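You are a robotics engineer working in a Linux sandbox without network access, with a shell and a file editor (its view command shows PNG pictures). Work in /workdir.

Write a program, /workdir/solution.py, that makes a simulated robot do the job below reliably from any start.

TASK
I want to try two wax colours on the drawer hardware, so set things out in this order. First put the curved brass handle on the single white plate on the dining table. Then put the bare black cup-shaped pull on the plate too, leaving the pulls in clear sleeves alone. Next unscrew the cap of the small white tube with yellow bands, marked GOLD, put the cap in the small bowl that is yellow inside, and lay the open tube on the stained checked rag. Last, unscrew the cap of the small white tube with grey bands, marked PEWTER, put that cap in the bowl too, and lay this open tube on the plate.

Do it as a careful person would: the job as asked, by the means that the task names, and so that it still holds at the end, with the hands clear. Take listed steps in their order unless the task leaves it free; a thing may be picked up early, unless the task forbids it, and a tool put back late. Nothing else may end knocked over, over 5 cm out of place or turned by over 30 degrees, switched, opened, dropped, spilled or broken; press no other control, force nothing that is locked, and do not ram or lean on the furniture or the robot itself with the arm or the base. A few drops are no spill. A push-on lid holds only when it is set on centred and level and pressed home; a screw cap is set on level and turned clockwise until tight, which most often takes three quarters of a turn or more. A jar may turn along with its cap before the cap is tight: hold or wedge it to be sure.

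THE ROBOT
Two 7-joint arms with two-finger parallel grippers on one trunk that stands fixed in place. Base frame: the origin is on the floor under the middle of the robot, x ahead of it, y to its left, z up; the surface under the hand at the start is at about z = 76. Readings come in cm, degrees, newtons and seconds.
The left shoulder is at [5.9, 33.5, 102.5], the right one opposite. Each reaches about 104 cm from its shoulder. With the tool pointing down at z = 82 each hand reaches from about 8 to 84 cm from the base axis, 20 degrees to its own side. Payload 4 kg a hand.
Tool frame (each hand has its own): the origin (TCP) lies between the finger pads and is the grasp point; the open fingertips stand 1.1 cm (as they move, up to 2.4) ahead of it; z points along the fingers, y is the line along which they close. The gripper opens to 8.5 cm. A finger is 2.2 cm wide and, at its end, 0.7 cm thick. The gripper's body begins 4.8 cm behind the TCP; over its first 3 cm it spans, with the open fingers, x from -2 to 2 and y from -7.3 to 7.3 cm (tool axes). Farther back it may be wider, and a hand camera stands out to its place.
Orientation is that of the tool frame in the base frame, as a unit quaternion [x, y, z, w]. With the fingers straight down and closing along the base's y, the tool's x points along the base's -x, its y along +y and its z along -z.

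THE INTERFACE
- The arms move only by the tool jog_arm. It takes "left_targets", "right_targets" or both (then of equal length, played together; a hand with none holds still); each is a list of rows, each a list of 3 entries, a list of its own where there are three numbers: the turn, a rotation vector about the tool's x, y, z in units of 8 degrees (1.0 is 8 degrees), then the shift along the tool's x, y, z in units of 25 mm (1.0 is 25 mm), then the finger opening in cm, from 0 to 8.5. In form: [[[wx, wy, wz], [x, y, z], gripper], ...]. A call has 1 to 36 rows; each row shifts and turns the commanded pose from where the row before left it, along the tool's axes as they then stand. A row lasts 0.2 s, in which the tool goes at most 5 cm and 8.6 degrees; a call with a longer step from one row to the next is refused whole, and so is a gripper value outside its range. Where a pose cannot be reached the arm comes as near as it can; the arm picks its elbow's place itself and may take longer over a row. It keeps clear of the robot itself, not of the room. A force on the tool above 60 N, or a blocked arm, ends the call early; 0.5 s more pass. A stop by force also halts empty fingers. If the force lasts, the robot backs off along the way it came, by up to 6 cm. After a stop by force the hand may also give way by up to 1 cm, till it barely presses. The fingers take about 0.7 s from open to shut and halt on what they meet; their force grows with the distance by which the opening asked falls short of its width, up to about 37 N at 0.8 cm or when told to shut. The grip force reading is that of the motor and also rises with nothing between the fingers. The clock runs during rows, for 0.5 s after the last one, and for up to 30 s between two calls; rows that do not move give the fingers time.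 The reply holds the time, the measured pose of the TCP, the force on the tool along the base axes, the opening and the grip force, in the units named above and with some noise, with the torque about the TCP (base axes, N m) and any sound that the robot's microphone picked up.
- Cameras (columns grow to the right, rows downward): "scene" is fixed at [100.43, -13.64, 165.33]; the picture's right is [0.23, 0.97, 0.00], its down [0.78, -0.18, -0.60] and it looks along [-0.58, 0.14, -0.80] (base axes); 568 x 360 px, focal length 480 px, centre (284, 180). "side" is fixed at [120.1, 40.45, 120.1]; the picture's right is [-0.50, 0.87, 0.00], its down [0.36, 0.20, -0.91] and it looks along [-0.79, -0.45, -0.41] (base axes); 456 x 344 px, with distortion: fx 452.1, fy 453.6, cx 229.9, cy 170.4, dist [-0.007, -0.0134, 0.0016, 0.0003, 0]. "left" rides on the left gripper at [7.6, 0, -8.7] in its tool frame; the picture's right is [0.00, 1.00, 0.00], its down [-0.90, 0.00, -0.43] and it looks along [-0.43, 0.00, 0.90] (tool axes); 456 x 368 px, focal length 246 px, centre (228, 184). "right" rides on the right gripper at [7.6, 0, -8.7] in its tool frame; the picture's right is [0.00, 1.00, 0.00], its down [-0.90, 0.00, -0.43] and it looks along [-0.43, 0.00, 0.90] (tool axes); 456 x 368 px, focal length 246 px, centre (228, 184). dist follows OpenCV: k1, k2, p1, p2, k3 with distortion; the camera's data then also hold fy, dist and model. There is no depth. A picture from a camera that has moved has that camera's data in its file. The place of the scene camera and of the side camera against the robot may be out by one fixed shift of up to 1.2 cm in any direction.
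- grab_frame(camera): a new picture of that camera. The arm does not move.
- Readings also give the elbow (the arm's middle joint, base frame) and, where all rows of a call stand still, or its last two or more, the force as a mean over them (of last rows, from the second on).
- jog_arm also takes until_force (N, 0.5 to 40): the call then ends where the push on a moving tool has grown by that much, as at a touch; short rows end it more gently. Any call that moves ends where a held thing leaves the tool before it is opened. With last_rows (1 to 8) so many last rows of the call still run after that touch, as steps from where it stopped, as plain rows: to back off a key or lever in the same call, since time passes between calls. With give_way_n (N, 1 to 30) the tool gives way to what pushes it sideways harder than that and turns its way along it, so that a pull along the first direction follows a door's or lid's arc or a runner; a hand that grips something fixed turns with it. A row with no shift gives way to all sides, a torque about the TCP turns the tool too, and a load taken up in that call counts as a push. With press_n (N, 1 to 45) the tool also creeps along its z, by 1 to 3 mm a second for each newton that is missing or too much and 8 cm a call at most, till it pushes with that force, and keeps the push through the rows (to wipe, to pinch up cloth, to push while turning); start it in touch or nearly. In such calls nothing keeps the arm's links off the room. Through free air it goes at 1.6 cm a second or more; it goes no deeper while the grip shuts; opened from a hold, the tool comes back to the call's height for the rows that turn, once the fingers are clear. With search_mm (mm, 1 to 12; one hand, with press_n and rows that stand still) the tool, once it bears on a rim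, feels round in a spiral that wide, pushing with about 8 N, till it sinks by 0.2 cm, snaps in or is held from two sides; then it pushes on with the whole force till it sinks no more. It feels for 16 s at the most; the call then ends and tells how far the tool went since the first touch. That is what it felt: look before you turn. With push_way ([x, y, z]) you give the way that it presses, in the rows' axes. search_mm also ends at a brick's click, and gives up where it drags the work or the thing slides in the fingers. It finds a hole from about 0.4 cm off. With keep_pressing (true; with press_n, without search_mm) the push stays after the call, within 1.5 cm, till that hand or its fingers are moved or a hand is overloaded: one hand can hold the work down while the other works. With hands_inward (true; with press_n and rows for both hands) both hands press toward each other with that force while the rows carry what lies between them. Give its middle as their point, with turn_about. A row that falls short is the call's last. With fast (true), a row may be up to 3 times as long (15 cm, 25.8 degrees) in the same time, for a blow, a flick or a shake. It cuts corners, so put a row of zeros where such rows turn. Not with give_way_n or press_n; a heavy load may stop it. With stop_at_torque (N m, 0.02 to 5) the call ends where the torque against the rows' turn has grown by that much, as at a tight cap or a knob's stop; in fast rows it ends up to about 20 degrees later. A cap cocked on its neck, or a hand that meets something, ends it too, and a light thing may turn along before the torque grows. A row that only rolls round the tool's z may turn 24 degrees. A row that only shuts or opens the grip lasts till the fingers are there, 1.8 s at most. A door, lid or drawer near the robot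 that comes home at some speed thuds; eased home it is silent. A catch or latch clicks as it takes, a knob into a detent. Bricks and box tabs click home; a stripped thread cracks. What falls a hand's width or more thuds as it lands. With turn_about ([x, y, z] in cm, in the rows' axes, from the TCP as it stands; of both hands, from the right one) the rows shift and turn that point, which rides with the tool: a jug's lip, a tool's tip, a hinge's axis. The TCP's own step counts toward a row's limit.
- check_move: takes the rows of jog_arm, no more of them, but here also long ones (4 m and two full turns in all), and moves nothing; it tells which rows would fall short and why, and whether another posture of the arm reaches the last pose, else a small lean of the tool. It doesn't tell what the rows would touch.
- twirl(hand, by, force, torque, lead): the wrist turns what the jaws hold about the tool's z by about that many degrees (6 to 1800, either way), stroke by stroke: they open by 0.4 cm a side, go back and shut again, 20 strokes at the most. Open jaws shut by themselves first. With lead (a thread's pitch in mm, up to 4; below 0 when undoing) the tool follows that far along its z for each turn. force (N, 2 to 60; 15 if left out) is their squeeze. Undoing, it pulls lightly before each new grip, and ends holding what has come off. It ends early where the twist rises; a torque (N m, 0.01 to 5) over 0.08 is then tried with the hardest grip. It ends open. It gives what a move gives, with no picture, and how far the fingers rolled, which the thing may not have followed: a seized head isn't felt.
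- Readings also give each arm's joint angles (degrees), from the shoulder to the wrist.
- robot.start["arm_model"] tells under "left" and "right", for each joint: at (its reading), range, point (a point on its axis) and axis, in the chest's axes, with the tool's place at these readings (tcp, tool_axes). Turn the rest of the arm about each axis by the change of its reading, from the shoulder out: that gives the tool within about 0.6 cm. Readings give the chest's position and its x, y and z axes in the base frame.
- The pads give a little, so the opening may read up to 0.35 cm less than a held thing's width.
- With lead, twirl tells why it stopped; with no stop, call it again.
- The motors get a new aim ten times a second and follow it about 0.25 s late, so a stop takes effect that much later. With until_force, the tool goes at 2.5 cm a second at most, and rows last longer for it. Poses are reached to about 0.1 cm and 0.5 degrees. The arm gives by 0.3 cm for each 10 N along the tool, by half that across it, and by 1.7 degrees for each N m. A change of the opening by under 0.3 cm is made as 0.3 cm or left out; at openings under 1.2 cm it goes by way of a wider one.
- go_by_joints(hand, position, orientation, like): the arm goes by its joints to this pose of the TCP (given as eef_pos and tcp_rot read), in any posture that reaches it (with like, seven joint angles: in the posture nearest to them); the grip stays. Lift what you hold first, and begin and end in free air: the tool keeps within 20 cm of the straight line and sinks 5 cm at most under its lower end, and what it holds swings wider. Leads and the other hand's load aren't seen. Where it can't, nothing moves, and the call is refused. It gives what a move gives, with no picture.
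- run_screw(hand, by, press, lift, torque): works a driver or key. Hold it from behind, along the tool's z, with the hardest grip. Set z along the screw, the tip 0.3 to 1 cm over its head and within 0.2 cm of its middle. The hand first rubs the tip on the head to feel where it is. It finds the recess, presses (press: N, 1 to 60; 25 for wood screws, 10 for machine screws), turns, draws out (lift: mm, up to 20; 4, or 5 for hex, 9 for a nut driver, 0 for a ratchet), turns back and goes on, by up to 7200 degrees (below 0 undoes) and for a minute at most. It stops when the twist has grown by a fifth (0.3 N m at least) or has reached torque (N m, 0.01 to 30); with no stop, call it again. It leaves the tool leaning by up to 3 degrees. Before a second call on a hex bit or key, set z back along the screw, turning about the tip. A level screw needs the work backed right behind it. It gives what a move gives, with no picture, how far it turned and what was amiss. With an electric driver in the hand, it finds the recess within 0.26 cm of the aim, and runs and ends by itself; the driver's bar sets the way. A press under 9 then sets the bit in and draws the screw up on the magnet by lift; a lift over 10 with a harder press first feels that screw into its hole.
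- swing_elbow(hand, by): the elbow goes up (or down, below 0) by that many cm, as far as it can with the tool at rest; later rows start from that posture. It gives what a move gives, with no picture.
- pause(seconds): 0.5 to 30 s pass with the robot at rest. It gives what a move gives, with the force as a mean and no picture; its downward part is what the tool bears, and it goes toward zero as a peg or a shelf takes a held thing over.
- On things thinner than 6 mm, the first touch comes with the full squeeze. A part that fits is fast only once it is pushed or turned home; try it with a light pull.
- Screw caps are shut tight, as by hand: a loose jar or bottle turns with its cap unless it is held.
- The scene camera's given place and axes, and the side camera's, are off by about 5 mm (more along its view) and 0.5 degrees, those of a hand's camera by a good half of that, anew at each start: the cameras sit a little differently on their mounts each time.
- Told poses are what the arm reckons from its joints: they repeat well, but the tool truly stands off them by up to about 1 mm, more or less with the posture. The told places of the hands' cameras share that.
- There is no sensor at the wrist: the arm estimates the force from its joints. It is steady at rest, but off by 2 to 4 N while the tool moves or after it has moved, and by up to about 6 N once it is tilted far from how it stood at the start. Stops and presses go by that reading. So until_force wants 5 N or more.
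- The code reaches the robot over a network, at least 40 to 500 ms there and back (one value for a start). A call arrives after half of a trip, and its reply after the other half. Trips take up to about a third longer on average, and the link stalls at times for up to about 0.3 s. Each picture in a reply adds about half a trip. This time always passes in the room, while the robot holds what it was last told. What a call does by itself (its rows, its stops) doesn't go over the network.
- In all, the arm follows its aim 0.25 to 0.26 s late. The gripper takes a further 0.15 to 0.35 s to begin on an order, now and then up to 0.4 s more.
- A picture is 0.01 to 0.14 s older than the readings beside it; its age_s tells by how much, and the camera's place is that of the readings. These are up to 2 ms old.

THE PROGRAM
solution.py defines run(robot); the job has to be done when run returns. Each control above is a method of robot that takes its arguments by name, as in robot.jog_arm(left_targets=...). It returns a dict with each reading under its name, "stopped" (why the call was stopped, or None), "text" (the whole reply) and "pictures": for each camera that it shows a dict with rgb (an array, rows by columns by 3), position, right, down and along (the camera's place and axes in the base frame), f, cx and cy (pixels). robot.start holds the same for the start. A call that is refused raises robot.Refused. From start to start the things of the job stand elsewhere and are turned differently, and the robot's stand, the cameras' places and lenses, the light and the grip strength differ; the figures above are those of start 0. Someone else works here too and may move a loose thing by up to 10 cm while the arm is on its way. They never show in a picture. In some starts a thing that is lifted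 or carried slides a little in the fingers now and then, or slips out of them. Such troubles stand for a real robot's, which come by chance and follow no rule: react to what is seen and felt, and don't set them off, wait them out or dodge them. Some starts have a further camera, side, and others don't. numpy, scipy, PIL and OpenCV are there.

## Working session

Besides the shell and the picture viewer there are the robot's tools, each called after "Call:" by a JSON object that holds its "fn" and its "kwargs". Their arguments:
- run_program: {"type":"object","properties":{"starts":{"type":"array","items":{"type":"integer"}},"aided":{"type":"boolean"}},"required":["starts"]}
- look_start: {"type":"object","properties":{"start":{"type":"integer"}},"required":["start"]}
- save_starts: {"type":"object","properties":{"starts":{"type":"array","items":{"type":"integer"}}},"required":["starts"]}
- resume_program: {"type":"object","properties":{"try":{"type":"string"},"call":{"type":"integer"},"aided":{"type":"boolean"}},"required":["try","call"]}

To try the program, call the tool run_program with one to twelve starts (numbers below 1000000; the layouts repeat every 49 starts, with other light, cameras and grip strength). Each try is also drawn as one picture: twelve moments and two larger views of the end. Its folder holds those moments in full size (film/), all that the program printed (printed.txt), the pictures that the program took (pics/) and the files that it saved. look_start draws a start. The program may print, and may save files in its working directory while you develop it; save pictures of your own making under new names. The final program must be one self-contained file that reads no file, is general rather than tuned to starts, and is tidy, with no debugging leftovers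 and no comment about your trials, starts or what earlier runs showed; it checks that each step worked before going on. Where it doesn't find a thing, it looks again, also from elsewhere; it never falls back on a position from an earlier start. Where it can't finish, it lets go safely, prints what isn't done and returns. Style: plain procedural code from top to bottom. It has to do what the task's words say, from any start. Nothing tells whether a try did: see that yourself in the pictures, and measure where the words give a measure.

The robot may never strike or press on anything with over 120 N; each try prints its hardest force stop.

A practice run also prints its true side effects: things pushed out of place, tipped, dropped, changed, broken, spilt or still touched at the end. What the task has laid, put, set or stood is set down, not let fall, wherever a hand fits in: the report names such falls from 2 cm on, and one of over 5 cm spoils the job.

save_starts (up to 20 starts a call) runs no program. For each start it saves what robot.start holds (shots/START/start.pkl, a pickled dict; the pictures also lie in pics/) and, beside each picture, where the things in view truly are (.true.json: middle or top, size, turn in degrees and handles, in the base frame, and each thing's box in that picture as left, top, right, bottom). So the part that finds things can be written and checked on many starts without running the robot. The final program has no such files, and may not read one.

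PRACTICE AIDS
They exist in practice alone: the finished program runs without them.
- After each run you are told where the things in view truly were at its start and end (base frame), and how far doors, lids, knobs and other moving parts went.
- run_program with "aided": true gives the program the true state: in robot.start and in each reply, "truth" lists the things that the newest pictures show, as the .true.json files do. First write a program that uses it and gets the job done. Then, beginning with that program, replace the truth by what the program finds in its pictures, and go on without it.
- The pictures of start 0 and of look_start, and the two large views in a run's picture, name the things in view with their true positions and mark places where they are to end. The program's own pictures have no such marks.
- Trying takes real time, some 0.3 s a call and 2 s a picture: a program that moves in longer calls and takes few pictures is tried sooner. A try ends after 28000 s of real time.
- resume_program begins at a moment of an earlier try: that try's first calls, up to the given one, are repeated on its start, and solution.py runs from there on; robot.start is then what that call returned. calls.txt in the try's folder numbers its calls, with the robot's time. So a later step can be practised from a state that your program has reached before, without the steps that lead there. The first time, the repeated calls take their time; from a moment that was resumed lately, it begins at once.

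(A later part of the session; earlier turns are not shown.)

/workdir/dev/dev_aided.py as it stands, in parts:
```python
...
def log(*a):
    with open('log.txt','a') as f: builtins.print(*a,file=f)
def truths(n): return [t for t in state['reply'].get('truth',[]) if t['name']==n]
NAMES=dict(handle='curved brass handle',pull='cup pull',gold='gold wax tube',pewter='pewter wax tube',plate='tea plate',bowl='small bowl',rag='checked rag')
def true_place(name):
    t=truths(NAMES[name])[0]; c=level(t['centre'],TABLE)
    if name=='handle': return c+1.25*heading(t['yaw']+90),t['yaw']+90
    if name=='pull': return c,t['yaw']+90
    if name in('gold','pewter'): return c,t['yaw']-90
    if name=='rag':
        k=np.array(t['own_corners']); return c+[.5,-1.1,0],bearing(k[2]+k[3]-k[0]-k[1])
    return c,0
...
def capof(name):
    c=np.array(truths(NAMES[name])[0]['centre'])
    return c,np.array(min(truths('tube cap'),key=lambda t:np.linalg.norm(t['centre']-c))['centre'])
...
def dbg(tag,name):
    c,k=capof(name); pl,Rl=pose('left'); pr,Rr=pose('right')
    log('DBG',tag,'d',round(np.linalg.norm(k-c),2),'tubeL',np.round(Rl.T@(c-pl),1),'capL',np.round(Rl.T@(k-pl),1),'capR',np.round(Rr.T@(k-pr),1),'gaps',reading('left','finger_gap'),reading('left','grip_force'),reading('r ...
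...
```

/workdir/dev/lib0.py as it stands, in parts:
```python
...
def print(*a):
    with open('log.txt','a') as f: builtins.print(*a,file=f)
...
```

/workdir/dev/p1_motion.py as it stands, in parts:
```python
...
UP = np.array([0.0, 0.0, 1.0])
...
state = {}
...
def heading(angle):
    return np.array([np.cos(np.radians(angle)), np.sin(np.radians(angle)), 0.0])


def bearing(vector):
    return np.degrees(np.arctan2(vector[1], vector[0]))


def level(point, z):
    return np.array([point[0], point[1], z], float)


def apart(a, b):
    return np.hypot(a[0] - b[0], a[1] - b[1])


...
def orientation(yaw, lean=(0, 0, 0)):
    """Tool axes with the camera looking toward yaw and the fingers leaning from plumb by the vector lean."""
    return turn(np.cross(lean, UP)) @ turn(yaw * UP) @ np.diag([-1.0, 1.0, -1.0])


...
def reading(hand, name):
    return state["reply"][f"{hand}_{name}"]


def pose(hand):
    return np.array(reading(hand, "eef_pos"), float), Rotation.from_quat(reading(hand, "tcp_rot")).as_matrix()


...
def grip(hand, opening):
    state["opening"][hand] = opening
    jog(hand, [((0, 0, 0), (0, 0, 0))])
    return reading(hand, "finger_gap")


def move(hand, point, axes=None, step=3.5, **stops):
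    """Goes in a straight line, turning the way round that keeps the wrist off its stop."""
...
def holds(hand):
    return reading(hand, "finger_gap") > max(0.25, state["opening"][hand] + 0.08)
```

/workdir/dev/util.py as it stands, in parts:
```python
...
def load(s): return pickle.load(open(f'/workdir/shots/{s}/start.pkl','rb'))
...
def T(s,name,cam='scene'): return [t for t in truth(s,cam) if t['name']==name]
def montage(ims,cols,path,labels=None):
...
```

```bash
cd /workdir; sed -n 1,42p runs/016_start10/log.txt | cut -c1-190; echo; sed -n '10,17p;28,34p;58,78p;112,126p;224,229p' runs/016_start22/log.txt | cut -c1-130
```

```text
    2.1 r 7 [ 42.02 -36.01 102.02] -44 [0. 0.] g 8.5 8.51 0.0 F [0.1, 0.0, -0.6] q [  6.  69. 134.] e 144 
    5.0 l 8 [ 65.44  14.67 100.99] 5 [-0. -0.] g 8.5 8.51 0.0 F [1.8, 1.3, -1.0] q [ 71. 108. 133.] e 121  left hand out of reach, approached as far as the arm can: row 8 (row 8: joint 1 at 
    8.4 l 10 [ 41.96  36.16 101.85] 51 [ 0. -0.] g 8.5 8.51 0.1 F [1.1, 0.4, -1.0] q [46. 92. 81.] e 131 
   11.5 r 11 [ 67.98 -11.97  98.87] -5 [-0.  0.] g 8.5 8.51 0.0 F [-0.7, -1.7, 1.1] q [ 27.  97. 148.] e 126 
   15.3 l 8 [62.9  32.86 85.5 ] 31 [-0.  0.] g 8.5 8.51 0.0 F [0.2, 2.0, -0.3] q [ 70.  88. 107.] e 117 
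SEE handle hover [63.5, 31.7, 76.5] 31.0 0 
   18.5 l 4 [62.83 32.71 82.  ] 31 [0. 0.] g 3.0 3.01 0.1 F [0.6, 0.9, -0.6] q [ 72.  85. 106.] e 115 
   21.0 l 8 [62.87 32.75 78.4 ] 31 [ 0. -0.] g 3.0 3.01 0.0 F [0.1, 1.2, 1.8] q [ 75.  82. 105.] e 113 
   22.5 l 1 [62.88 32.74 78.44] 31 [ 0. -0.] g 0 0.95 42.0 F [0.6, 1.1, 0.6] q [ 75.  82. 105.] e 113 
   24.3 l 5 [62.91 32.78 85.03] 31 [ 0. -0.] g 0 0.95 41.7 F [0.3, 0.3, -2.7] q [ 70.  87. 107.] e 117 
   27.6 r 11 [ 41.98 -36.   102.08] -44 [ 0. -0.] g 8.5 8.51 0.1 F [0.0, 0.1, 0.9] q [  6.  70. 134.] e 144 
   30.2 l 8 [43.37 14.26 84.45] 0 [-0.  0.] g 0 0.95 41.8 F [0.3, 1.4, -1.0] q [68. 82. 92.] e 120 
SEE plate hold_handle [43.3, 8.5, 77.0] -84.0 0 
   32.0 l 2 [43.32 14.28 81.98] 0 [-0. -0.] g 0 0.95 41.4 F [1.4, 3.1, 0.0] q [71. 79. 91.] e 118 
   34.7 l 9 [43.27 14.32 80.  ] 0 [0. 0.] g 0 0.95 42.7 F [2.5, 2.8, 2.2] q [74. 78. 89.] e 117 STOP stopped in row 9 (left hand): the force on the tool changed by as much as was asked; the 
   35.8 l 1 [43.28 14.33 80.06] 0 [0. 0.] g 0 0.95 42.0 F [3.0, 2.9, 1.0] q [74. 78. 89.] e 117 
   37.2 l 1 [43.28 14.31 80.14] 0 [0. 0.] g 2.15 2.09 0.0 F [3.0, 1.5, 3.5] q [74. 78. 89.] e 117 
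   38.7 l 3 [43.24 14.31 84.5 ] 0 [0. 0.] g 2.15 2.12 0.1 F [0.6, 0.4, -1.1] q [69. 81. 92.] e 120 
   40.6 l 3 [46.35  8.45 89.44] 0 [-0.  0.] g 8.5 8.48 0.0 F [0.9, 2.4, -1.7] q [64. 87. 97.] e 122 
SEE handle check [43.3, 12.9, 78.0] 0.0 1 
   44.0 l 9 [72.26 21.18 85.39] 9 [-0. -0.] g 8.5 8.48 0.0 F [1.8, 1.1, 0.0] q [ 74.  95. 138.] e 113 
SEE pull hover [72.3, 21.1, 77.1] -171.0 0 
   46.3 l 4 [72.33 21.05 81.96] 9 [ 0. -0.] g 5.6 5.6 0.2 F [1.4, 0.4, -0.4] q [ 75.  91. 136.] e 112 
   48.6 l 7 [72.28 21.08 78.51] 9 [0. 0.] g 5.6 5.6 0.0 F [2.9, 0.5, -0.4] q [ 76.  88. 135.] e 110 
   50.4 l 1 [72.35 20.85 79.29] 9 [ 0. -0.] g 0 0.95 41.8 F [1.1, -1.3, 10.3] q [ 76.  89. 135.] e 110 
   52.1 l 4 [72.31 21.33 84.21] 9 [-1.  0.] g 0 0.95 41.4 F [1.5, 0.4, -2.1] q [ 74.  94. 138.] e 113 
   55.1 l 10 [43.32  4.35 84.36] 0 [-0.  0.] g 0 0.95 41.7 F [3.1, 2.3, -2.1] q [69. 82. 88.] e 119 
SEE plate hold_pull [43.3, 8.5, 77.0] -84.0 0 
   56.9 l 2 [43.36  4.5  81.31] 0 [ 0. -0.] g 0 0.95 41.2 F [2.8, 1.5, -1.9] q [72. 79. 87.] e 117 
   59.2 l 9 [43.25  4.38 79.85] 0 [0. 0.] g 0 0.95 41.6 F [0.6, 2.2, -0.5] q [73. 79. 86.] e 117 STOP stopped in row 7 (left hand): the force on the tool changed by as much as was asked; the
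   60.3 l 1 [43.26  4.53 79.93] 0 [0. 0.] g 0 0.95 41.6 F [0.6, 2.0, -2.3] q [73. 79. 86.] e 116 
   61.7 l 3 [43.27  4.89 80.16] 0 [0. 0.] g 4.45 4.45 0.1 F [0.6, 0.6, -0.7] q [73. 79. 86.] e 117 
   63.2 l 3 [43.27  4.93 84.56] 0 [0. 0.] g 4.45 4.45 0.1 F [1.4, 0.6, 0.1] q [68. 82. 88.] e 119 
   64.9 l 2 [46.33  8.49 89.46] 0 [-0.  0.] g 8.5 8.48 0.0 F [0.4, 1.6, -1.1] q [64. 87. 97.] e 121 
SEE pull check [43.4, 4.0, 77.4] -171.0 131 
   66.9 r 3 [ 41.97 -44.34 101.95] -63 [-0.  0.] g 8.5 8.51 0.2 F [-1.0, 1.2, 1.1] q [  5.  70. 129.] e 144 
   69.5 l 25 [46.68  3.47 88.3 ] 61 [-0. -0.] g 8.5 8.48 0.0 F [0.8, 1.7, -0.5] q [65. 85. 35.] e 121  left hand out of reach, approached as far as the arm can: row 8 (row 8: joint 1 at its 
SEE gold hover [46.6, -8.6, 76.7] 110.0 83 
   71.8 l 17 [46.83  3.4  88.18] 63 [-0. -0.] g 4.2 4.19 0.2 F [0.9, 1.8, 0.2] q [65. 85. 33.] e 121  left hand out of reach, approached as far as the arm can: row 1 (row 1: joint 1 at its e
   72.9 l 31 [46.98  3.39 88.1 ] 65 [ 0. -1.] g 4.2 4.19 0.0 F [0.3, 3.7, -1.4] q [64. 83. 32.] e 122  left hand out of reach, approached as far as the arm can: row 1 (row 1: joint 1 at its 
   74.0 l 17 [47.12  3.14 88.02] 69 [ 0. -1.] g 4.2 4.19 0.0 F [1.8, 0.7, -0.2] q [64. 83. 27.] e 122  left hand out of reach, approached as far as the arm can: row 1 (row 1: joint 1 at its 
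   75.8 l 16 [47.24  3.11 88.03] 73 [ 1. -1.] g 8.5 8.51 0.1 F [1.3, 1.6, 0.1] q [64. 82. 24.] e 122  left hand out of reach, approached as far as the arm can: row 1 (row 1: joint 1 at its e

   29.2 r 12 [34.38 -7.57 84.49] -60 [3. 2.] g 0 0.96 39.4 F [1.2, -0.8, -0.7] q [19. 34. 60.] e 140 
SEE plate hold_handle [39.5, -4.7, 77.0] 178.0 0 
   30.4 r 2 [34.39 -7.61 81.99] -60 [4. 2.] g 0 0.96 40.0 F [0.5, -1.6, 2.3] q [21. 29. 57.] e 139 
   33.0 r 9 [34.3  -7.7  80.06] -60 [4. 2.] g 0 0.96 39.9 F [0.2, -0.9, 5.4] q [23. 26. 55.] e 138 STOP stopped in row 9 (right ha
   33.9 r 1 [34.29 -7.72 80.13] -60 [4. 2.] g 0 0.96 39.9 F [0.8, -0.5, 3.0] q [23. 26. 55.] e 138 
   35.1 r 1 [34.33 -7.65 80.24] -60 [3. 2.] g 2.16 2.11 0.1 F [1.7, 0.5, 3.8] q [23. 26. 56.] e 138 
   36.3 r 3 [34.41 -7.64 84.43] -60 [3. 2.] g 2.16 2.11 0.0 F [0.7, 0.2, 1.9] q [19. 34. 59.] e 140 
   37.6 r 3 [40.91 -7.37 89.51] -60 [ 0. -0.] g 8.5 8.51 0.1 F [0.0, -0.2, 0.6] q [15. 53. 70.] e 139 
   56.9 l 2 [43.14 -3.25 81.29] -68 [-0. -0.] g 0 1.09 39.5 F [-1.7, -1.2, 0.7] q [ -39.   57. -125.] e 130 
   59.6 l 9 [43.16 -3.22 79.12] -68 [-0.  0.] g 0 1.09 39.7 F [-0.6, 0.8, 1.6] q [ -41.   55. -124.] e 128 STOP stopped in row 9 (
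   60.4 l 1 [43.25 -3.24 79.17] -68 [-0.  0.] g 0 1.09 39.7 F [-1.6, 0.2, 0.5] q [ -41.   55. -124.] e 128 
   61.7 l 3 [42.85 -3.31 79.44] -68 [-0.  0.] g 4.59 4.56 0.2 F [-0.6, -0.4, 0.1] q [ -41.   55. -124.] e 129 
   62.9 l 3 [42.89 -3.38 84.5 ] -68 [-0.  0.] g 4.59 4.56 0.0 F [-1.2, -0.5, -0.7] q [ -37.   61. -127.] e 131 
   64.1 r 3 [ 42.   -43.47 102.07] -126 [0. 0.] g 8.5 8.51 0.0 F [0.7, 0.1, 3.1] q [ 0. 70. 70.] e 144 
   65.3 l 2 [40.56 -7.53 89.45] -68 [0. 0.] g 8.5 8.51 0.1 F [-0.4, -0.2, -0.9] q [ -34.   68. -135.] e 132 
  105.6 r 22 [ 53.6  -15.87  86.47] 170 [ 9. 50.] g 0 1.47 39.8 F [-1.7, 1.3, 4.3] q [-73.  60.  56.] e 134 
DBG 0 d 3.93 tubeL [-0.4  0.   1. ] capL [ 3.5 -0.1  0.5] capR [0.1 0.2 2.1] gaps 1.73 40.1 1.47 39.8
  107.7 r 1 [ 53.62 -15.9   86.55] 171 [ 9. 50.] g 2.8 2.8 0.1 F [0.7, 1.9, 0.2] q [-73.  61.  56.] e 134 
  111.5 r 10 [ 53.68 -15.86  86.37] -10 [ 9. 49.] g 2.8 2.8 0.0 F [1.1, 0.6, 0.0] q [ -79.   70. -122.] e 132 
  113.0 r 1 [ 53.7  -15.83  86.39] -10 [ 9. 49.] g 0 1.47 40.1 F [0.2, 1.3, 1.6] q [ -79.   70. -122.] e 132 
  114.5 l 1 [ 54.44 -11.18  83.72] 80 [ -6. -32.] g 2.23 2.21 0.1 F [-0.4, 0.9, -0.4] q [-17.  44.  83.] e 127 
  115.5 l 1 [ 54.45 -11.17  83.71] 80 [ -6. -32.] g 1.49 1.73 15.3 F [-0.4, 0.9, -0.2] q [-17.  44.  83.] e 127 
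  116.9 l 1 [ 54.45 -11.17  83.71] 80 [ -6. -32.] g 2.23 2.27 0.0 F [-0.4, 0.8, -0.3] q [-17.  44.  83.] e 127 
  117.9 l 1 [ 54.46 -11.17  83.7 ] 80 [ -6. -32.] g 1.64 1.73 0.5 F [-0.5, 0.9, -0.6] q [-17.  44.  83.] e 127 
  119.2 l 1 [ 54.45 -11.17  83.7 ] 80 [ -6. -32.] g 2.23 2.21 0.0 F [-0.4, 0.9, -0.5] q [-17.  44.  83.] e 127 
  120.4 l 1 [ 54.46 -11.16  83.7 ] 80 [ -6. -32.] g 1.49 1.73 11.9 F [-0.4, 0.8, -0.2] q [-17.  44.  83.] e 127 
  121.9 l 1 [ 54.46 -11.16  83.7 ] 80 [ -6. -32.] g 2.23 2.27 0.1 F [-0.6, 0.7, -0.3] q [-17.  44.  83.] e 127 
  123.2 l 1 [ 54.46 -11.16  83.7 ] 80 [ -6. -32.] g 1.64 1.73 0.6 F [-0.4, 0.7, -0.2] q [-17.  44.  83.] e 127 
  128.2 r 22 [ 53.66 -15.85  86.3 ] 170 [ 9. 49.] g 0 1.47 39.7 F [-2.4, 0.8, 0.5] q [-73.  61.  56.] e 133 
DBG 1 d 3.94 tubeL [-0.5 -0.1  1.4] capL [ 3.4 -0.   0.8] capR [0.1 0.1 2. ] gaps 1.73 1.1 1.47 39.7
  129.4 r 1 [ 53.7  -15.85  86.4 ] 170 [ 9. 49.] g 2.8 2.8 0.1 F [0.9, 0.8, 0.6] q [-74.  61.  56.] e 134 
  133.2 r 10 [ 53.66 -15.83  86.31] -11 [ 9. 49.] g 2.8 2.8 0.1 F [1.0, 0.3, -0.3] q [ -79.   71. -122.] e 132 
  134.5 r 1 [ 53.68 -15.84  86.35] -10 [ 9. 49.] g 0 0.0 33.0 F [0.6, 0.6, 1.3] q [ -79.   71. -122.] e 132 
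  139.5 r 22 [ 53.66 -15.87  86.35] 170 [ 9. 49.] g 0 0.0 32.1 F [2.7, 1.2, 0.3] q [-74.  62.  56.] e 133 
DBG 2 d 4.01 tubeL [-0.3 -0.   3.9] capL [2.1 0.  0.7] capR [-0.  -0.   3.4] gaps 1.73 1.6 0.0 32.1
  140.8 r 1 [ 53.71 -15.87  86.36] 170 [ 9. 49.] g 2.8 2.8 0.0 F [2.7, 1.2, 0.3] q [-74.  62.  56.] e 133 
DBG 0 d 4.0 tubeL [-0.6 -0.   1.1] capL [ 3.4 -0.   0.6] capR [0.  0.1 2.2] gaps 1.73 39.6 1.47 39.0
  204.9 r 1 [ 53.85 -16.    86.51] 170 [ 8. 50.] g 2.8 2.8 0.1 F [2.4, 2.1, 1.1] q [-76.  68.  57.] e 133 
  208.7 r 10 [ 53.87 -15.95  86.49] -10 [ 8. 49.] g 2.8 2.8 0.0 F [1.1, 1.9, 0.9] q [ -81.   78. -122.] e 131 
  209.9 r 1 [ 53.78 -15.95  86.53] -10 [ 8. 49.] g 0 1.47 39.8 F [1.5, 1.3, 1.5] q [ -81.   78. -121.] e 131 
  211.5 l 1 [ 54.67 -11.34  83.84] 80 [ -6. -32.] g 2.23 2.21 0.0 F [-1.5, 0.3, -1.1] q [-21.  45.  85.] e 127 
  212.7 l 1 [ 54.68 -11.33  83.84] 80 [ -6. -32.] g 1.49 1.73 10.3 F [-1.5, 0.2, -1.0] q [-21.  45.  85.] e 127 
  214.0 l 1 [ 54.67 -11.33  83.83] 80 [ -6. -32.] g 2.23 2.21 0.0 F [-1.5, 0.1, -1.1] q [-21.  45.  85.] e 127 
  215.0 l 1 [ 54.68 -11.33  83.83] 80 [ -6. -32.] g 1.64 1.73 2.3 F [-1.5, 0.3, -1.3] q [-21.  45.  85.] e 127 
  216.2 l 1 [ 54.68 -11.33  83.83] 80 [ -6. -32.] g 2.23 2.27 0.1 F [-1.6, 0.3, -1.0] q [-21.  45.  85.] e 127 
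  217.3 l 1 [ 54.68 -11.33  83.83] 80 [ -6. -32.] g 1.54 1.73 14.6 F [-1.6, 0.1, -0.9] q [-21.  45.  85.] e 127 
  218.5 l 1 [ 54.68 -11.33  83.83] 80 [ -6. -32.] g 2.23 2.21 0.0 F [-1.4, 0.1, -1.1] q [-21.  45.  85.] e 127 
  219.7 l 1 [ 54.68 -11.33  83.83] 80 [ -6. -32.] g 1.69 1.73 0.4 F [-1.6, 0.1, -1.1] q [-21.  45.  85.] e 127 
  224.8 r 22 [ 53.87 -15.93  86.54] 170 [ 9. 49.] g 0 1.47 39.2 F [3.0, -0.2, 2.2] q [-78.  70.  57.] e 132 
DBG 1 d 4.08 tubeL [-0.7 -0.   1.3] capL [3.3 0.1 0.7] capR [-0.   0.1  2.1] gaps 1.76 1.0 1.47 39.2
  226.0 r 1 [ 53.86 -15.98  86.54] 170 [ 9. 50.] g 2.8 2.8 0.1 F [2.8, -0.2, 2.0] q [-77.  70.  58.] e 132 
  394.5 r 4 [ 46.   -28.66  82.03] -150 [ 0. -0.] g 4.2 4.19 0.1 F [1.2, -0.3, 1.1] q [-50.  53.  72.] e 132 
  396.7 r 8 [ 45.94 -28.6   78.47] -150 [ 0. -0.] g 4.2 4.19 0.1 F [0.6, 0.0, 3.5] q [-55.  48.  76.] e 131 
  398.6 r 1 [ 45.92 -28.57  78.46] -150 [-0.  0.] g 0 2.37 39.5 F [0.6, -1.0, 2.2] q [-55.  49.  76.] e 130 
  399.9 r 5 [ 45.98 -28.62  83.44] -150 [-0.  0.] g 0 0.0 32.3 F [0.8, -1.1, 1.3] q [-48.  55.  70.] e 133 STOP stopped in row 4 (
  401.3 r 1 [ 45.97 -28.6   84.43] -150 [-0.  0.] g 8.5 8.51 0.0 F [1.0, -1.7, 0.8] q [-46.  56.  69.] e 134 
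  402.1 r 1 [ 46.02 -28.67  85.52] -150 [-0.  0.] g 8.5 8.51 0.1 F [0.9, -0.1, 0.5] q [-44.  57.  68.] e 134 
```

```bash
cd /workdir; for s in 29 30 31 37; do echo == $s; grep -A7 'DBG 0' runs/016_start$s/log.txt | grep ' l ' | sed 's/.*\] g/g/;s/F .*//' | tr '\n' '|'; echo; grep -E 'MOVED|left the tool|DBG (3|lay)|check' runs/016_start$s/log.txt | grep -v bowl| cut -c1-130; done
```

```text
== 29
g 2.22 2.24 0.0 |g 1.48 1.72 8.8 |g 2.22 2.19 0.1 |g 1.6 1.72 2.1 |g 2.22 2.24 0.0 |g 1.48 1.72 9.2 |g 2.22 2.19 0.0 |g 1.61 1.72 1.7 |
SEE handle check [43.3, 8.6, 77.5] -61.0 10 
   47.7 l 1 [59.66 24.91 78.53] 115 [1. 0.] g 0 1.09 17.2 F [-2.3, 0.1, 0.2] q [23. 49. 39.] e 130 STOP stopped in row 1 (left han
SEE pull check [36.2, 6.9, 77.6] 110.0 0 
DBG 3 d 4.07 tubeL [-0.5  0.1  1. ] capL [ 3.5 -0.1  0.6] capR [ 0.1 -0.   1.9] gaps 1.72 5.4 1.48 34.8
DBG lay d 43.64 tubeL [-0.6  0.1  1.1] capL [ 9.9 42.1  6. ] capR [ 3.8 -0.1  9. ] gaps 1.72 5.2 8.52 0.0
SEE gold check [43.1, 28.0, 76.9] -117.0 85 
DBG 3 d 4.14 tubeL [-0.4  0.1  0.9] capL [ 3.7 -0.1  0.5] capR [ 0.1 -0.   1.8] gaps 1.72 5.6 1.48 34.3
SEE plate hold_pewter [38.9, 7.6, 77.0] -90.0 0 MOVED 1.2
DBG lay d 23.79 tubeL [-0.4  0.2  1. ] capL [16.6 16.3  5.1] capR [ 23.  -12.6  24.7] gaps 1.72 5.3 8.52 0.0
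SEE pewter check [40.9, 9.0, 77.6] -158.0 93 
== 30
g 2.23 2.25 0.0 |g 1.49 1.73 5.7 |g 2.23 2.25 0.0 |g 1.49 1.73 5.1 |
SEE handle check [40.6, -5.0, 78.1] -98.0 3 
   44.3 l 1 [68.78 18.55 78.41] 60 [-0.  0.] g 0 1.07 29.6 F [-0.6, 0.1, 0.3] q [ 13.  64. 100.] e 123 STOP stopped in row 1 (left
SEE pull check [31.5, -4.3, 77.6] 89.0 0 
DBG 3 d 4.07 tubeL [-0.6  0.1  1.2] capL [3.4 0.1 0.5] capR [-0. -0.  2.] gaps 1.73 4.3 1.48 29.7
DBG lay d 45.11 tubeL [-0.6  0.1  1. ] capL [25.9 36.5  3.9] capR [ 33.8 -17.8   9.2] gaps 1.73 4.8 8.53 0.0
SEE gold check [48.0, 17.7, 76.9] -113.0 85 
DBG 3 d 4.14 tubeL [-0.3  0.2  0.9] capL [ 3.8 -0.   0.5] capR [-0.   0.   1.6] gaps 1.68 4.6 1.48 30.2
SEE plate hold_pewter [33.8, -4.5, 77.0] -1.0 0 MOVED 1.5
DBG lay d 50.64 tubeL [-0.4 -0.   0.9] capL [50.2  2.3  1.2] capR [6.2 0.1 9. ] gaps 1.68 4.6 8.53 0.1
SEE pewter check [36.1, -4.2, 77.2] -176.0 85 
== 31
g 2.23 2.28 0.0 |g 1.49 1.73 5.0 |g 2.23 2.23 0.1 |g 1.49 1.73 4.3 |
SEE handle check [44.1, 4.7, 77.5] 148.0 9 
SEE pull check [46.7, 11.2, 77.3] -17.0 144 
DBG 3 d 4.08 tubeL [-0.5  0.1  1.1] capL [3.6 0.1 0.6] capR [-0.2 -0.   1.9] gaps 1.68 3.6 1.47 24.6
DBG lay d 45.12 tubeL [-0.6  0.1  1.1] capL [25.7 36.6  4.2] capR [30.  -2.5  9.2] gaps 1.68 3.1 8.49 0.0
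SEE gold check [48.0, 27.7, 76.9] -114.0 85 
DBG 3 d 3.99 tubeL [-0.5  0.1  1.1] capL [3.4 0.1 0.4] capR [-0.1 -0.   2. ] gaps 1.68 3.7 1.47 24.8
DBG lay d 44.12 tubeL [-0.5  0.   1.2] capL [12.3 42.   5.6] capR [ 6.2 -0.1  9.1] gaps 1.63 4.1 8.49 0.1
SEE pewter check [44.2, 8.1, 77.4] -114.0 91 
== 37
g 2.35 2.35 0.1 |g 1.61 1.65 1.4 |g 2.35 2.31 0.1 |g 1.48 1.65 37.9 |g 2.15 2.16 0.0 |g 1.41 1.65 6.7 |g 2.15 2.16 0.0 |g 1.46 1.65 4.4 |
SEE handle check [34.6, -0.5, 78.0] -110.0 1 
SEE pull check [27.2, 2.3, 77.6] 65.0 0 
DBG 3 d 4.14 tubeL [-0.4  0.   1.1] capL [ 3.7 -0.   0.6] capR [0.  0.  1.8] gaps 1.65 3.8 1.47 37.7
DBG lay d 44.97 tubeL [-0.4 -0.1  1.1] capL [25.9 36.3  4.1] capR [ 36.1 -23.3   9.2] gaps 1.65 3.9 8.51 0.0
SEE gold check [43.2, 27.8, 76.9] -113.0 85 
  176.1 l 5 [ 45.91 -18.54  84.03] -150 [ 0. -0.] g 0 0.0 31.0 F [-0.3, 0.7, -1.0] q [ 14.  71. -89.] e 125 STOP stopped in row 5 
SEE pewter hover [45.4, -22.4, 76.7] -70.0 86 MOVED 3.4
  192.2 l 4 [ 44.52 -22.58  84.4 ] 20 [0. 0.] g 0 0.0 31.0 F [-1.2, 0.3, -0.4] q [41. 83. 89.] e 119 STOP stopped in row 4 (left h
SEE pewter hover [44.6, -20.6, 76.7] 106.0 83 MOVED 2.0
DBG 3 d 4.07 tubeL [-0.4  0.   1.1] capL [ 3.6 -0.   0.4] capR [-0.1 -0.   2. ] gaps 1.65 4.7 1.47 38.0
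SEE plate hold_pewter [29.8, 1.1, 77.0] -173.0 0 MOVED 0.6
DBG lay d 51.9 tubeL [-0.4 -0.   1.1] capL [ 48.9 -16.2   1.4] capR [6.2 0.1 9.1] gaps 1.65 5.0 8.47 0.0
SEE pewter check [30.5, 1.5, 77.2] -22.0 83 
```

```bash
cd /workdir/dev; python3 -c "
from util import *
from scipy.spatial.transform import Rotation as Rot
for s in range(39):
    d=load(s)
    if abs(d['left_joint angles'][0])>60 or abs(d['right_joint angles'][0])>60 or s<3: print(s,d['left_eef_pos'],d['left_joint angles'],d['left_elbow'][2],d['right_joint angles'],d['right_elbow'][2])
for f in sorted(glob.glob('/workdir/runs/01[56]*/*plate_hold_pull*.pkl')):
    d=pickle.load(open(f,'rb')); r=d['reply']; h=d['cam']; t=[t for t in r['truth'] if t['name']=='cup pull'][0]
    R=Rot.from_quat(r[h+'_tcp_rot']).as_matrix()
    print(f[14:26],t['tilt'],np.round(R.T@(np.array(t['centre'])-r[h+'_eef_pos']),1),r[h+'_finger_gap'],r[h+'_grip_force'],r[h+'_joint angles'])
for f in sorted(glob.glob('/workdir/runs/01[56]*/*end_scene*.pkl')):
    r=pickle.load(open(f,'rb'))['reply']; print(r['left_joint angles'],r['right_joint angles'])
"; tail -16 ../runs/016_start30/log.txt | cut -c1-150; grep -n -B7 'left the tool' ../runs/016_start37/log.txt | cut -c1-120; cat ../runs/016_start37/calls.txt | sed -n 108,122p | cut -c1-150
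```

```text
0 [48.87, 23.64, 101.37] [-8.9, 22.5, -30.5, 87.8, 11.7, 73.0, 156.8] 141.5 [-7.5, 30.4, -44.2, 77.0, 21.0, 80.8, 143.9] 139.0
1 [52.78, 24.0, 99.79] [-16.5, 31.9, -45.4, 82.2, 22.9, 75.4, 149.7] 138.4 [-8.5, 17.9, -44.5, 85.9, 12.6, 81.3, 143.5] 142.7
2 [49.71, 21.93, 100.61] [-9.9, 25.6, -36.2, 86.4, 15.5, 73.0, 151.9] 140.61 [-22.7, 34.9, -60.3, 89.5, 31.2, 73.9, 138.0] 137.29
10 [47.55, 33.65, 99.79] [127.8, -41.1, 94.2, 96.8, 41.4, 82.1, 140.9] 134.6 [-1.8, 34.3, -38.9, 81.5, 21.8, 71.9, 141.0] 137.5
015_start1/p 60 [0.  0.2 0.8] 1.12 24.1 [72.1, 43.0, 36.3, 90.0, -28.9, 56.6, -130.7]
016_start10/ 65 [-0.1  0.2  1.1] 0.95 41.7 [174.6, -67.7, 94.7, 99.8, 68.6, 82.2, 87.7]
016_start22/ 56 [ 0.1 -0.2  0.3] 1.09 39.6 [70.5, 46.5, 46.2, 89.0, -36.7, 60.7, -126.7]
016_start29/ 57 [0.2 0.2 0.1] 1.12 34.6 [58.2, 29.3, 24.0, 112.3, -17.4, 41.9, -133.8]
016_start30/ 57 [-0.1 -0.2  0.1] 1.07 30.3 [50.9, 33.4, -7.0, 101.6, 5.2, 45.1, 29.5]
016_start31/ 85 [0.2 0.8 2.7] 0.48 22.6 [76.3, 49.7, 29.4, 78.5, 1.8, 50.3, -78.5]
016_start37/ 53 [0.8 0.3 0.7] 1.03 37.6 [67.7, 35.8, 2.8, 101.5, 11.1, 60.3, -142.1]
[12.2, 8.5, 19.7, 102.7, -2.9, 68.9, 18.5] [21.7, 9.4, 31.3, 102.3, -5.2, 69.7, 101.8]
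[-44.4, 14.9, -49.3, 100.1, 11.9, 70.6, -12.8] [34.0, 10.8, 46.7, 102.7, -8.3, 70.0, 111.2]
[-0.6, 9.0, 5.3, 101.4, -1.1, 69.6, 31.5] [33.4, 10.9, 46.0, 102.5, -8.2, 70.1, 117.8]
[18.9, 9.1, 27.7, 102.2, -4.3, 69.7, -0.4] [34.0, 10.2, 46.5, 103.0, -7.8, 69.6, 109.7]
[-39.6, 13.0, -42.1, 100.6, 9.2, 69.8, 16.9] [22.6, 9.4, 33.1, 102.2, -5.9, 70.0, 104.3]
  287.2 r 2 [ 29.17 -56.6   86.43] -157 [0. 0.] g 8.5 8.53 0.0 F [0.5, 0.1, -0.8] q [-35.  47. 107.] e 139 
SEE bowl check_cap [33.8, -54.7, 78.3] -82.0 0 
  288.3 l 1 [51.55 -3.3  84.49] 80 [ -5. -32.] g 1.49 1.68 5.1 F [0.2, 1.0, 0.9] q [ 1. 38. 75.] e 128 
  290.3 l 7 [36.97 -4.52 84.57] 90 [-0.  7.] g 1.49 1.68 4.6 F [-0.6, -0.1, -0.8] q [15. 58. 26.] e 134 
SEE plate hold_pewter [33.8, -4.5, 77.0] -1.0 0 MOVED 1.5
DBG lay d 50.64 tubeL [-0.4 -0.   0.9] capL [50.2  2.3  1.2] capR [6.2 0.1 9. ] gaps 1.68 4.6 8.53 0.1
  291.8 l 2 [35.34 -4.59 81.52] 90 [-0.  7.] g 1.49 1.68 5.3 F [-0.8, -0.1, 1.5] q [16. 54. 24.] e 133 
  293.6 l 9 [35.4  -4.59 80.56] 90 [0. 7.] g 1.49 1.68 5.2 F [-1.0, 0.5, 1.7] q [16. 52. 23.] e 133 STOP stopped in row 6 (left hand): the force on th
  294.5 l 1 [35.42 -4.54 80.66] 90 [0. 7.] g 1.49 1.68 5.1 F [-1.3, 0.3, 0.9] q [16. 52. 23.] e 133 
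  295.7 l 1 [35.42 -4.55 80.67] 90 [0. 7.] g 2.88 2.92 0.0 F [-1.2, 0.5, 1.3] q [16. 52. 23.] e 133 
  296.8 l 2 [35.39 -4.52 84.49] 90 [0. 7.] g 2.88 2.92 0.0 F [0.2, -0.1, 0.6] q [15. 57. 24.] e 135 
  298.3 l 2 [33.82 -1.57 89.52] 90 [-0.  0.] g 8.5 8.53 0.1 F [-1.5, 0.7, 0.3] q [11. 53. 29.] e 139 
SEE pewter check [36.1, -4.2, 77.2] -176.0 85 
  301.6 l 12 [ 42.06  36.   102.13] 155 [ 0. -0.] g 8.5 8.53 0.0 F [-0.3, -0.2, 0.6] q [-1. 70. 32.] e 144 
  304.4 r 10 [ 42.05 -35.95 101.95] -77 [-0. -0.] g 8.5 8.53 0.1 F [1.0, -0.4, -0.1] q [ -8.  70. 118.] e 144 
END t 304.4 handle 5.2/78.1/3 pull 2.6/77.6/0 pewter 2.3/77.2/85 gold 0.9/76.9/85 caps 1.2/77.4/0 1.2/77.4/0
102-  165.5 l 2 [40.75 28.18 89.49] 152 [0. 0.] g 8.5 8.51 0.0 F [0.3, 0.0, 0.2] q [19. 48.  0.] e 142 
103-SEE gold check [43.2, 27.8, 76.9] -113.0 85 
104-  169.1 l 14 [ 45.9  -18.59  85.73] -150 [-0. -0.] g 8.5 8.51 0.1 F [-1.1, 0.8, -0.1] q [ 14.  74. -89.] e 125 
105-SEE pewter hover [45.3, -19.0, 76.7] 120.0 83 
106-  170.6 l 4 [ 45.97 -18.65  81.96] -150 [-0.  0.] g 4.2 4.2 0.2 F [-1.7, -0.4, 1.0] q [ 14.  70. -89.] e 124 
107-  172.6 l 7 [ 46.02 -18.58  78.45] -150 [-0.  0.] g 4.2 4.2 0.0 F [-1.1, 0.6, 0.5] q [ 15.  66. -89.] e 122 
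108-  174.6 l 1 [ 46.02 -18.58  78.48] -150 [-0.  0.] g 0 2.35 37.8 F [-1.0, 0.6, 0.8] q [ 15.  66. -89.] e 122 
109:  176.1 l 5 [ 45.91 -18.54  84.03] -150 [ 0. -0.] g 0 0.0 31.0 F [-0.3, 0.7, -1.0] q [ 14.  71. -89.] e 125 STOP sto
--
112-SEE pewter hover [45.4, -22.4, 76.7] -70.0 86 MOVED 3.4
113-  180.2 r 7 [ 41.99 -58.72 102.  ] -128 [-0.  0.] g 8.5 8.51 0.0 F [-0.8, 0.4, -1.7] q [-10.  74.  97.] e 142 
114-  185.4 l 23 [ 44.7  -22.72  85.43] 20 [-0.  0.] g 8.5 8.51 0.1 F [0.7, 0.9, -0.8] q [42. 85. 90.] e 119 
115-SEE pewter hover [45.4, -22.4, 76.7] -70.0 86 
116-  186.9 l 4 [ 44.62 -22.63  82.  ] 20 [-0.  0.] g 4.2 4.2 0.1 F [-0.6, -0.3, -0.4] q [43. 81. 89.] e 118 
117-  189.1 l 8 [ 44.55 -22.79  78.51] 20 [ 0. -0.] g 4.2 4.2 0.0 F [-1.8, 1.2, -0.5] q [43. 76. 87.] e 116 
118-  190.9 l 1 [ 44.65 -22.88  79.18] 20 [ 0. -0.] g 0 1.43 37.7 F [-1.1, -0.1, 8.0] q [43. 77. 88.] e 117 
119:  192.2 l 4 [ 44.52 -22.58  84.4 ] 20 [0. 0.] g 0 0.0 31.0 F [-1.2, 0.3, -0.4] q [41. 83. 89.] e 119 STOP stopped in
108 178.2 s grab_frame
109 180.2 s jog_arm
110 185.4 s jog_arm
111 185.5 s grab_frame
112 186.9 s jog_arm
113 189.1 s jog_arm
114 190.9 s jog_arm
115 192.2 s jog_arm
116 193.5 s jog_arm
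117 193.5 s grab_frame
118 198.6 s jog_arm
119 198.8 s grab_frame
120 200.7 s jog_arm
121 202.8 s jog_arm
122 204.7 s jog_arm
```

```bash
cd /workdir/dev; cat > show2.py <<'E'
import sys
from util import *
fs=[f for pat in sys.argv[2:] for f in sorted(glob.glob(f'/workdir/runs/{sys.argv[1]}*/*{pat}*.pkl'))][:40]
ims=[pickle.load(open(f,'rb'))['pic']['rgb'] for f in fs]
if len(fs)>12: ims=[cv2.resize(i,(304,245),interpolation=cv2.INTER_AREA) for i in ims]
montage(ims,min(len(fs),6 if len(fs)>12 else 4),'/workdir/view/a.png',[f.split('/')[-2][9:]+' '+os.path.basename(f)[:-4] for f in fs])
E
python3 show2.py 016 plate_hold_pull pull_check pewter_check
```

```text
(no output)
```

View /workdir/view/a.png

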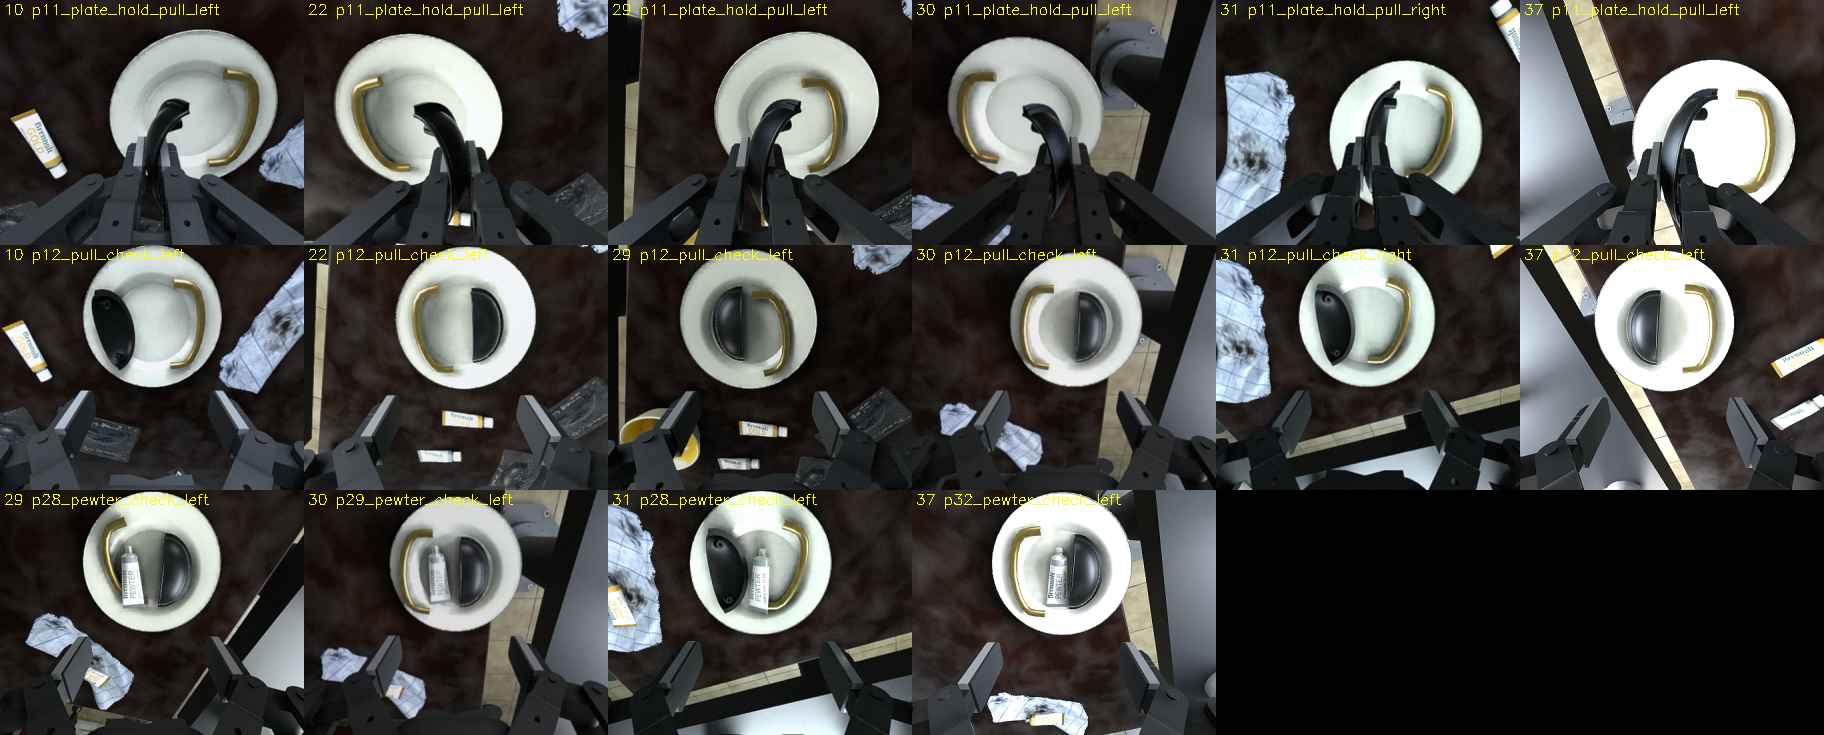

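```bash
cd /workdir/dev; sed -n 102,108p ../runs/016_start37/calls.txt; python3 - <<'E'
s=open('dev_aided.py').read()
s=s.replace("""    if name in('gold','pewter'): return c,t['yaw']-90""","""    if name in('gold','pewter'):
        a,k=capof(name); return c,(bearing(k-a) if apart(a,k)<4.6 else t['yaw']-90)""")
open('dev_aided.py','w').write(s)
E
cat > exp1.py <<'E'
def run(robot):
    state.update(robot=robot, reply=robot.start, opening={'left':4.2,'right':8.5}, places={})
    h='left'; name='pewter'
    for k,(off,g,z) in enumerate([(.8,1.9,78.45),(.8,0,78.45),(.8,0,78.45),(.8,1.9,78.45),(1.3,0,78.45),(1.3,1.8,78.45),(.3,0,78.45),(.3,2.0,78.45),(.8,0,78.7),(.8,0,78.35),(.8,0,78.45),(1.3,0,78.45)]):
        c,a=true_place(name); R=orientation(a+180); p=level(c+off*heading(a),z)
        if k:
            move(h,p+3*UP,R); move(h,p,R,step=1)
        g1=grip(h,g); f=reading(h,'grip_force')
        r=move(h,p+6.5*UP,R,step=1.5)
        log('TRY',off,g,z,g1,f,r and r[:70],truths(NAMES[name])[0]); dbg(k,name)
        if holds(h):
            move(h,level(np.array([45.3,-17,0])+off*heading(30),z+.1),orientation(210),step=1.5)
        grip(h,4.2); move(h,pose(h)[0]+3*UP)
E
cat p1_motion.py p3_task.py dev_aided.py exp1.py > ../solution.py
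```

```text
102 170.6 s jog_arm
103 172.6 s jog_arm
104 174.6 s jog_arm
105 176.1 s jog_arm
106 177.4 s jog_arm
107 178.2 s jog_arm
108 178.2 s grab_frame
```

Call:
{"fn": "resume_program", "kwargs": {"try": "016_start37", "call": 105, "aided": true}}

```text
start 37: the program ran to its end; ended at 277 s after 79 calls; force stops 0; side effects: none; picture: runs/017_start37/film.png
truly, at the start (base frame, cm): curved brass handle middle [52.0, 3.2, 76.5], turned -93.0 degrees; tea plate middle [30.3, 1.1, 77.0], turned -173.0 degrees; cup pull middle [78.4, 5.2, 77.1], turned -88.0 degrees; gold wax tube middle [46.6, -8.6, 76.7], turned 110.0 degrees; small bowl middle [29.4, -50.9, 78.3], turned 111.0 degrees; checked rag middle [42.9, 28.0, 76.3], its own corners [[37.8, 36.7, 76.8], [35.5, 26.0, 76.3], [52.8, 20.3, 76.1], [53.7, 24.9, 76.6]], 100% lying open; pewter wax tube middle [45.3, -19.0, 76.7], turned 120.0 degrees; tube cap middle [48.5, -17.1, 77.2], turned 120.0 degrees; pull sleeve middle [61.9, -19.3, 77.0], its own corners [[65.4, -11.6, 76.8], [56.2, -12.8, 76.4], [59.2, -27.1, 77.0], [67.3, -25.7, 77.0]], 92% lying open; wrapped cup pull middle [62.2, -20.4, 77.2], turned 100.0 degrees; tube cap middle [50.1, -7.3, 77.2], turned 110.0 degrees; empty sleeve middle [56.0, -37.8, 76.1], its own corners [[52.7, -46.2, 76.2], [61.9, -44.5, 76.3], [59.2, -29.8, 76.1], [50.2, -31.4, 76.3]], 100% lying open; pull sleeve middle [62.7, -1.8, 77.0], its own corners [[55.8, -6.7, 76.9], [64.4, -10.3, 76.4], [69.0, 3.6, 77.0], [61.2, 6.4, 77.0]], 93% lying open; wrapped cup pull middle [63.0, -0.7, 77.2], turned -110.0 degrees; pull sleeve middle [73.2, -35.0, 77.0], its own corners [[65.3, -32.2, 76.8], [67.3, -41.4, 76.4], [81.3, -37.1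, 77.0], [79.2, -29.2, 77.1]], 92% lying open; wrapped cup pull middle [74.3, -34.7, 77.2], turned -165.0 degrees
truly, at the end (base frame, cm): curved brass handle middle [33.9, -0.4, 78.0], turned -110.0 degrees; tea plate middle [29.8, 1.1, 77.0], turned -173.0 degrees; cup pull middle [27.2, 2.3, 77.6], turned 65.0 degrees; gold wax tube middle [43.2, 27.8, 76.9], turned -113.0 degrees; small bowl middle [29.4, -50.9, 78.3], turned 111.0 degrees; checked rag middle [42.9, 28.0, 76.3], its own corners [[37.8, 36.6, 77.0], [35.5, 26.0, 76.3], [52.8, 20.3, 76.1], [53.7, 24.9, 76.8]], 100% lying open; pewter wax tube middle [44.8, -16.7, 76.7], turned -55.0 degrees; tube cap middle [47.9, -14.5, 77.0], turned -55.0 degrees; tube cap middle [28.4, -51.4, 77.4], turned -105.0 degrees; pull sleeve middle [61.9, -19.3, 77.0], its own corners [[65.4, -11.6, 76.8], [56.2, -12.8, 76.4], [59.2, -27.1, 77.0], [67.3, -25.7, 77.0]], 92% lying open; wrapped cup pull middle [62.2, -20.4, 77.2], turned 100.0 degrees; pull sleeve middle [62.7, -1.8, 77.0], its own corners [[55.8, -6.7, 76.9], [64.4, -10.3, 76.4], [69.0, 3.6, 77.0], [61.2, 6.4, 77.0]], 93% lying open; wrapped cup pull middle [63.0, -0.7, 77.2], turned -110.0 degrees; empty sleeve middle [56.0, -37.8, 76.1], its own corners [[52.7, -46.2, 76.2], [61.9, -44.5, 76.3], [59.2, -29.8, 76.1], [50.2, -31.4, 76.3]], 100% lying open; pull sleeve middle [73.2, -35.0, 77.0], its own corners [[65.3, -32.2, 76.8], [67.3, -41.4, 76.4], [81.3, -37.1, 77.0], [79.2, -29.2, 77.1]], 92% lying open; wrapped cup pull middle [74.3, -34.7, 77.2], turned -165.0 degrees
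```

```bash
cd /workdir; grep -E '^(TRY|DBG)' runs/017*/log.txt | sed "s/'name.*'centre'//;s/'size.*'yaw'//;s/'foot.*//;s/capR.*gaps//"
```

```text
TRY 0.8 1.9 78.45 1.87 0.1 None {: [45.4, -22.4, 76.7], : -70.0, 'tilt': 86, 
DBG 0 d 3.87 tubeL [-0.8 -0.   8.2] capL [ 3.  -0.   7.9]  1.87 0.0 8.51 0.1
TRY 0.8 0 78.45 2.09 38.2 stopped in row 5 (left hand): the held thing left the tool; the comman {: [45.7, -23.4, 76.7], : -66.0, 'tilt': 86, 
DBG 1 d 3.81 tubeL [-0.9  1.1  7. ] capL [2.9 0.8 6.7]  0.0 30.7 8.51 0.1
TRY 0.8 0 78.45 2.05 37.7 None {: [45.7, -23.5, 83.5], : -65.0, 'tilt': 88, 
DBG 2 d 3.8 tubeL [-0.8  0.   1.6] capL [3.  0.  1.5]  2.05 37.6 8.51 0.0
TRY 0.8 1.9 78.45 2.24 10.6 None {: [45.3, -17.3, 83.2], : -62.0, 'tilt': 87, 
DBG 3 d 3.81 tubeL [-0.8  0.   1.8] capL [ 3.  -0.1  1.5]  2.24 9.9 8.51 0.1
TRY 1.3 0 78.45 2.09 37.4 None {: [45.2, -17.0, 83.4], : -61.0, 'tilt': 87, 
DBG 4 d 3.81 tubeL [-1.2 -0.1  1.6] capL [ 2.6 -0.   1.4]  2.09 37.6 8.51 0.0
TRY 1.3 1.8 78.45 2.16 13.8 None {: [45.4, -17.1, 83.3], : -62.0, 'tilt': 85, 
DBG 5 d 3.82 tubeL [-1.3 -0.   1.6] capL [ 2.5 -0.1  1.4]  2.16 14.3 8.51 0.0
TRY 0.3 0 78.45 2.0 36.9 None {: [45.4, -17.0, 83.3], : -58.0, 'tilt': 90, 
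DBG 6 d 3.77 tubeL [-0.3  0.   1.6] capL [3.5 0.  1.6]  1.96 37.8 8.51 0.0
TRY 0.3 2.0 78.45 2.35 11.5 None {: [45.7, -17.8, 83.4], : -65.0, 'tilt': 85, 
DBG 7 d 3.82 tubeL [-0.4 -0.1  1.6] capL [3.5 0.  1.4]  2.35 10.3 8.51 0.1
TRY 0.8 0 78.7 2.16 38.1 None {: [45.2, -16.9, 83.1], : -60.0, 'tilt': 86, 
DBG 8 d 3.76 tubeL [-0.8 -0.   2. ] capL [ 3.  -0.1  1.8]  2.16 38.0 8.51 0.0
TRY 0.8 0 78.35 2.09 37.3 stopped in row 5 (left hand): the held thing left the tool; the comman {: [41.7, -18.4, 76.7], : -65.0, 'tilt': 85, 
DBG 9 d 3.74 tubeL [-4.5 -0.6  8. ] capL [-0.8 -0.1  7.6]  0.0 30.8 8.51 0.1
TRY 0.8 0 78.45 2.09 38.1 None {: [41.6, -18.5, 83.3], : -64.0, 'tilt': 88, 
DBG 10 d 3.76 tubeL [-0.9  0.   1.6] capL [ 2.9 -0.1  1.4]  2.09 37.8 8.51 0.0
TRY 1.3 0 78.45 2.09 37.6 None {: [45.1, -16.9, 83.4], : -55.0, 'tilt': 86, 
DBG 11 d 3.84 tubeL [-1.4  0.   1.6] capL [ 2.5 -0.1  1.3]  2.09 38.1 8.51 0.0
```

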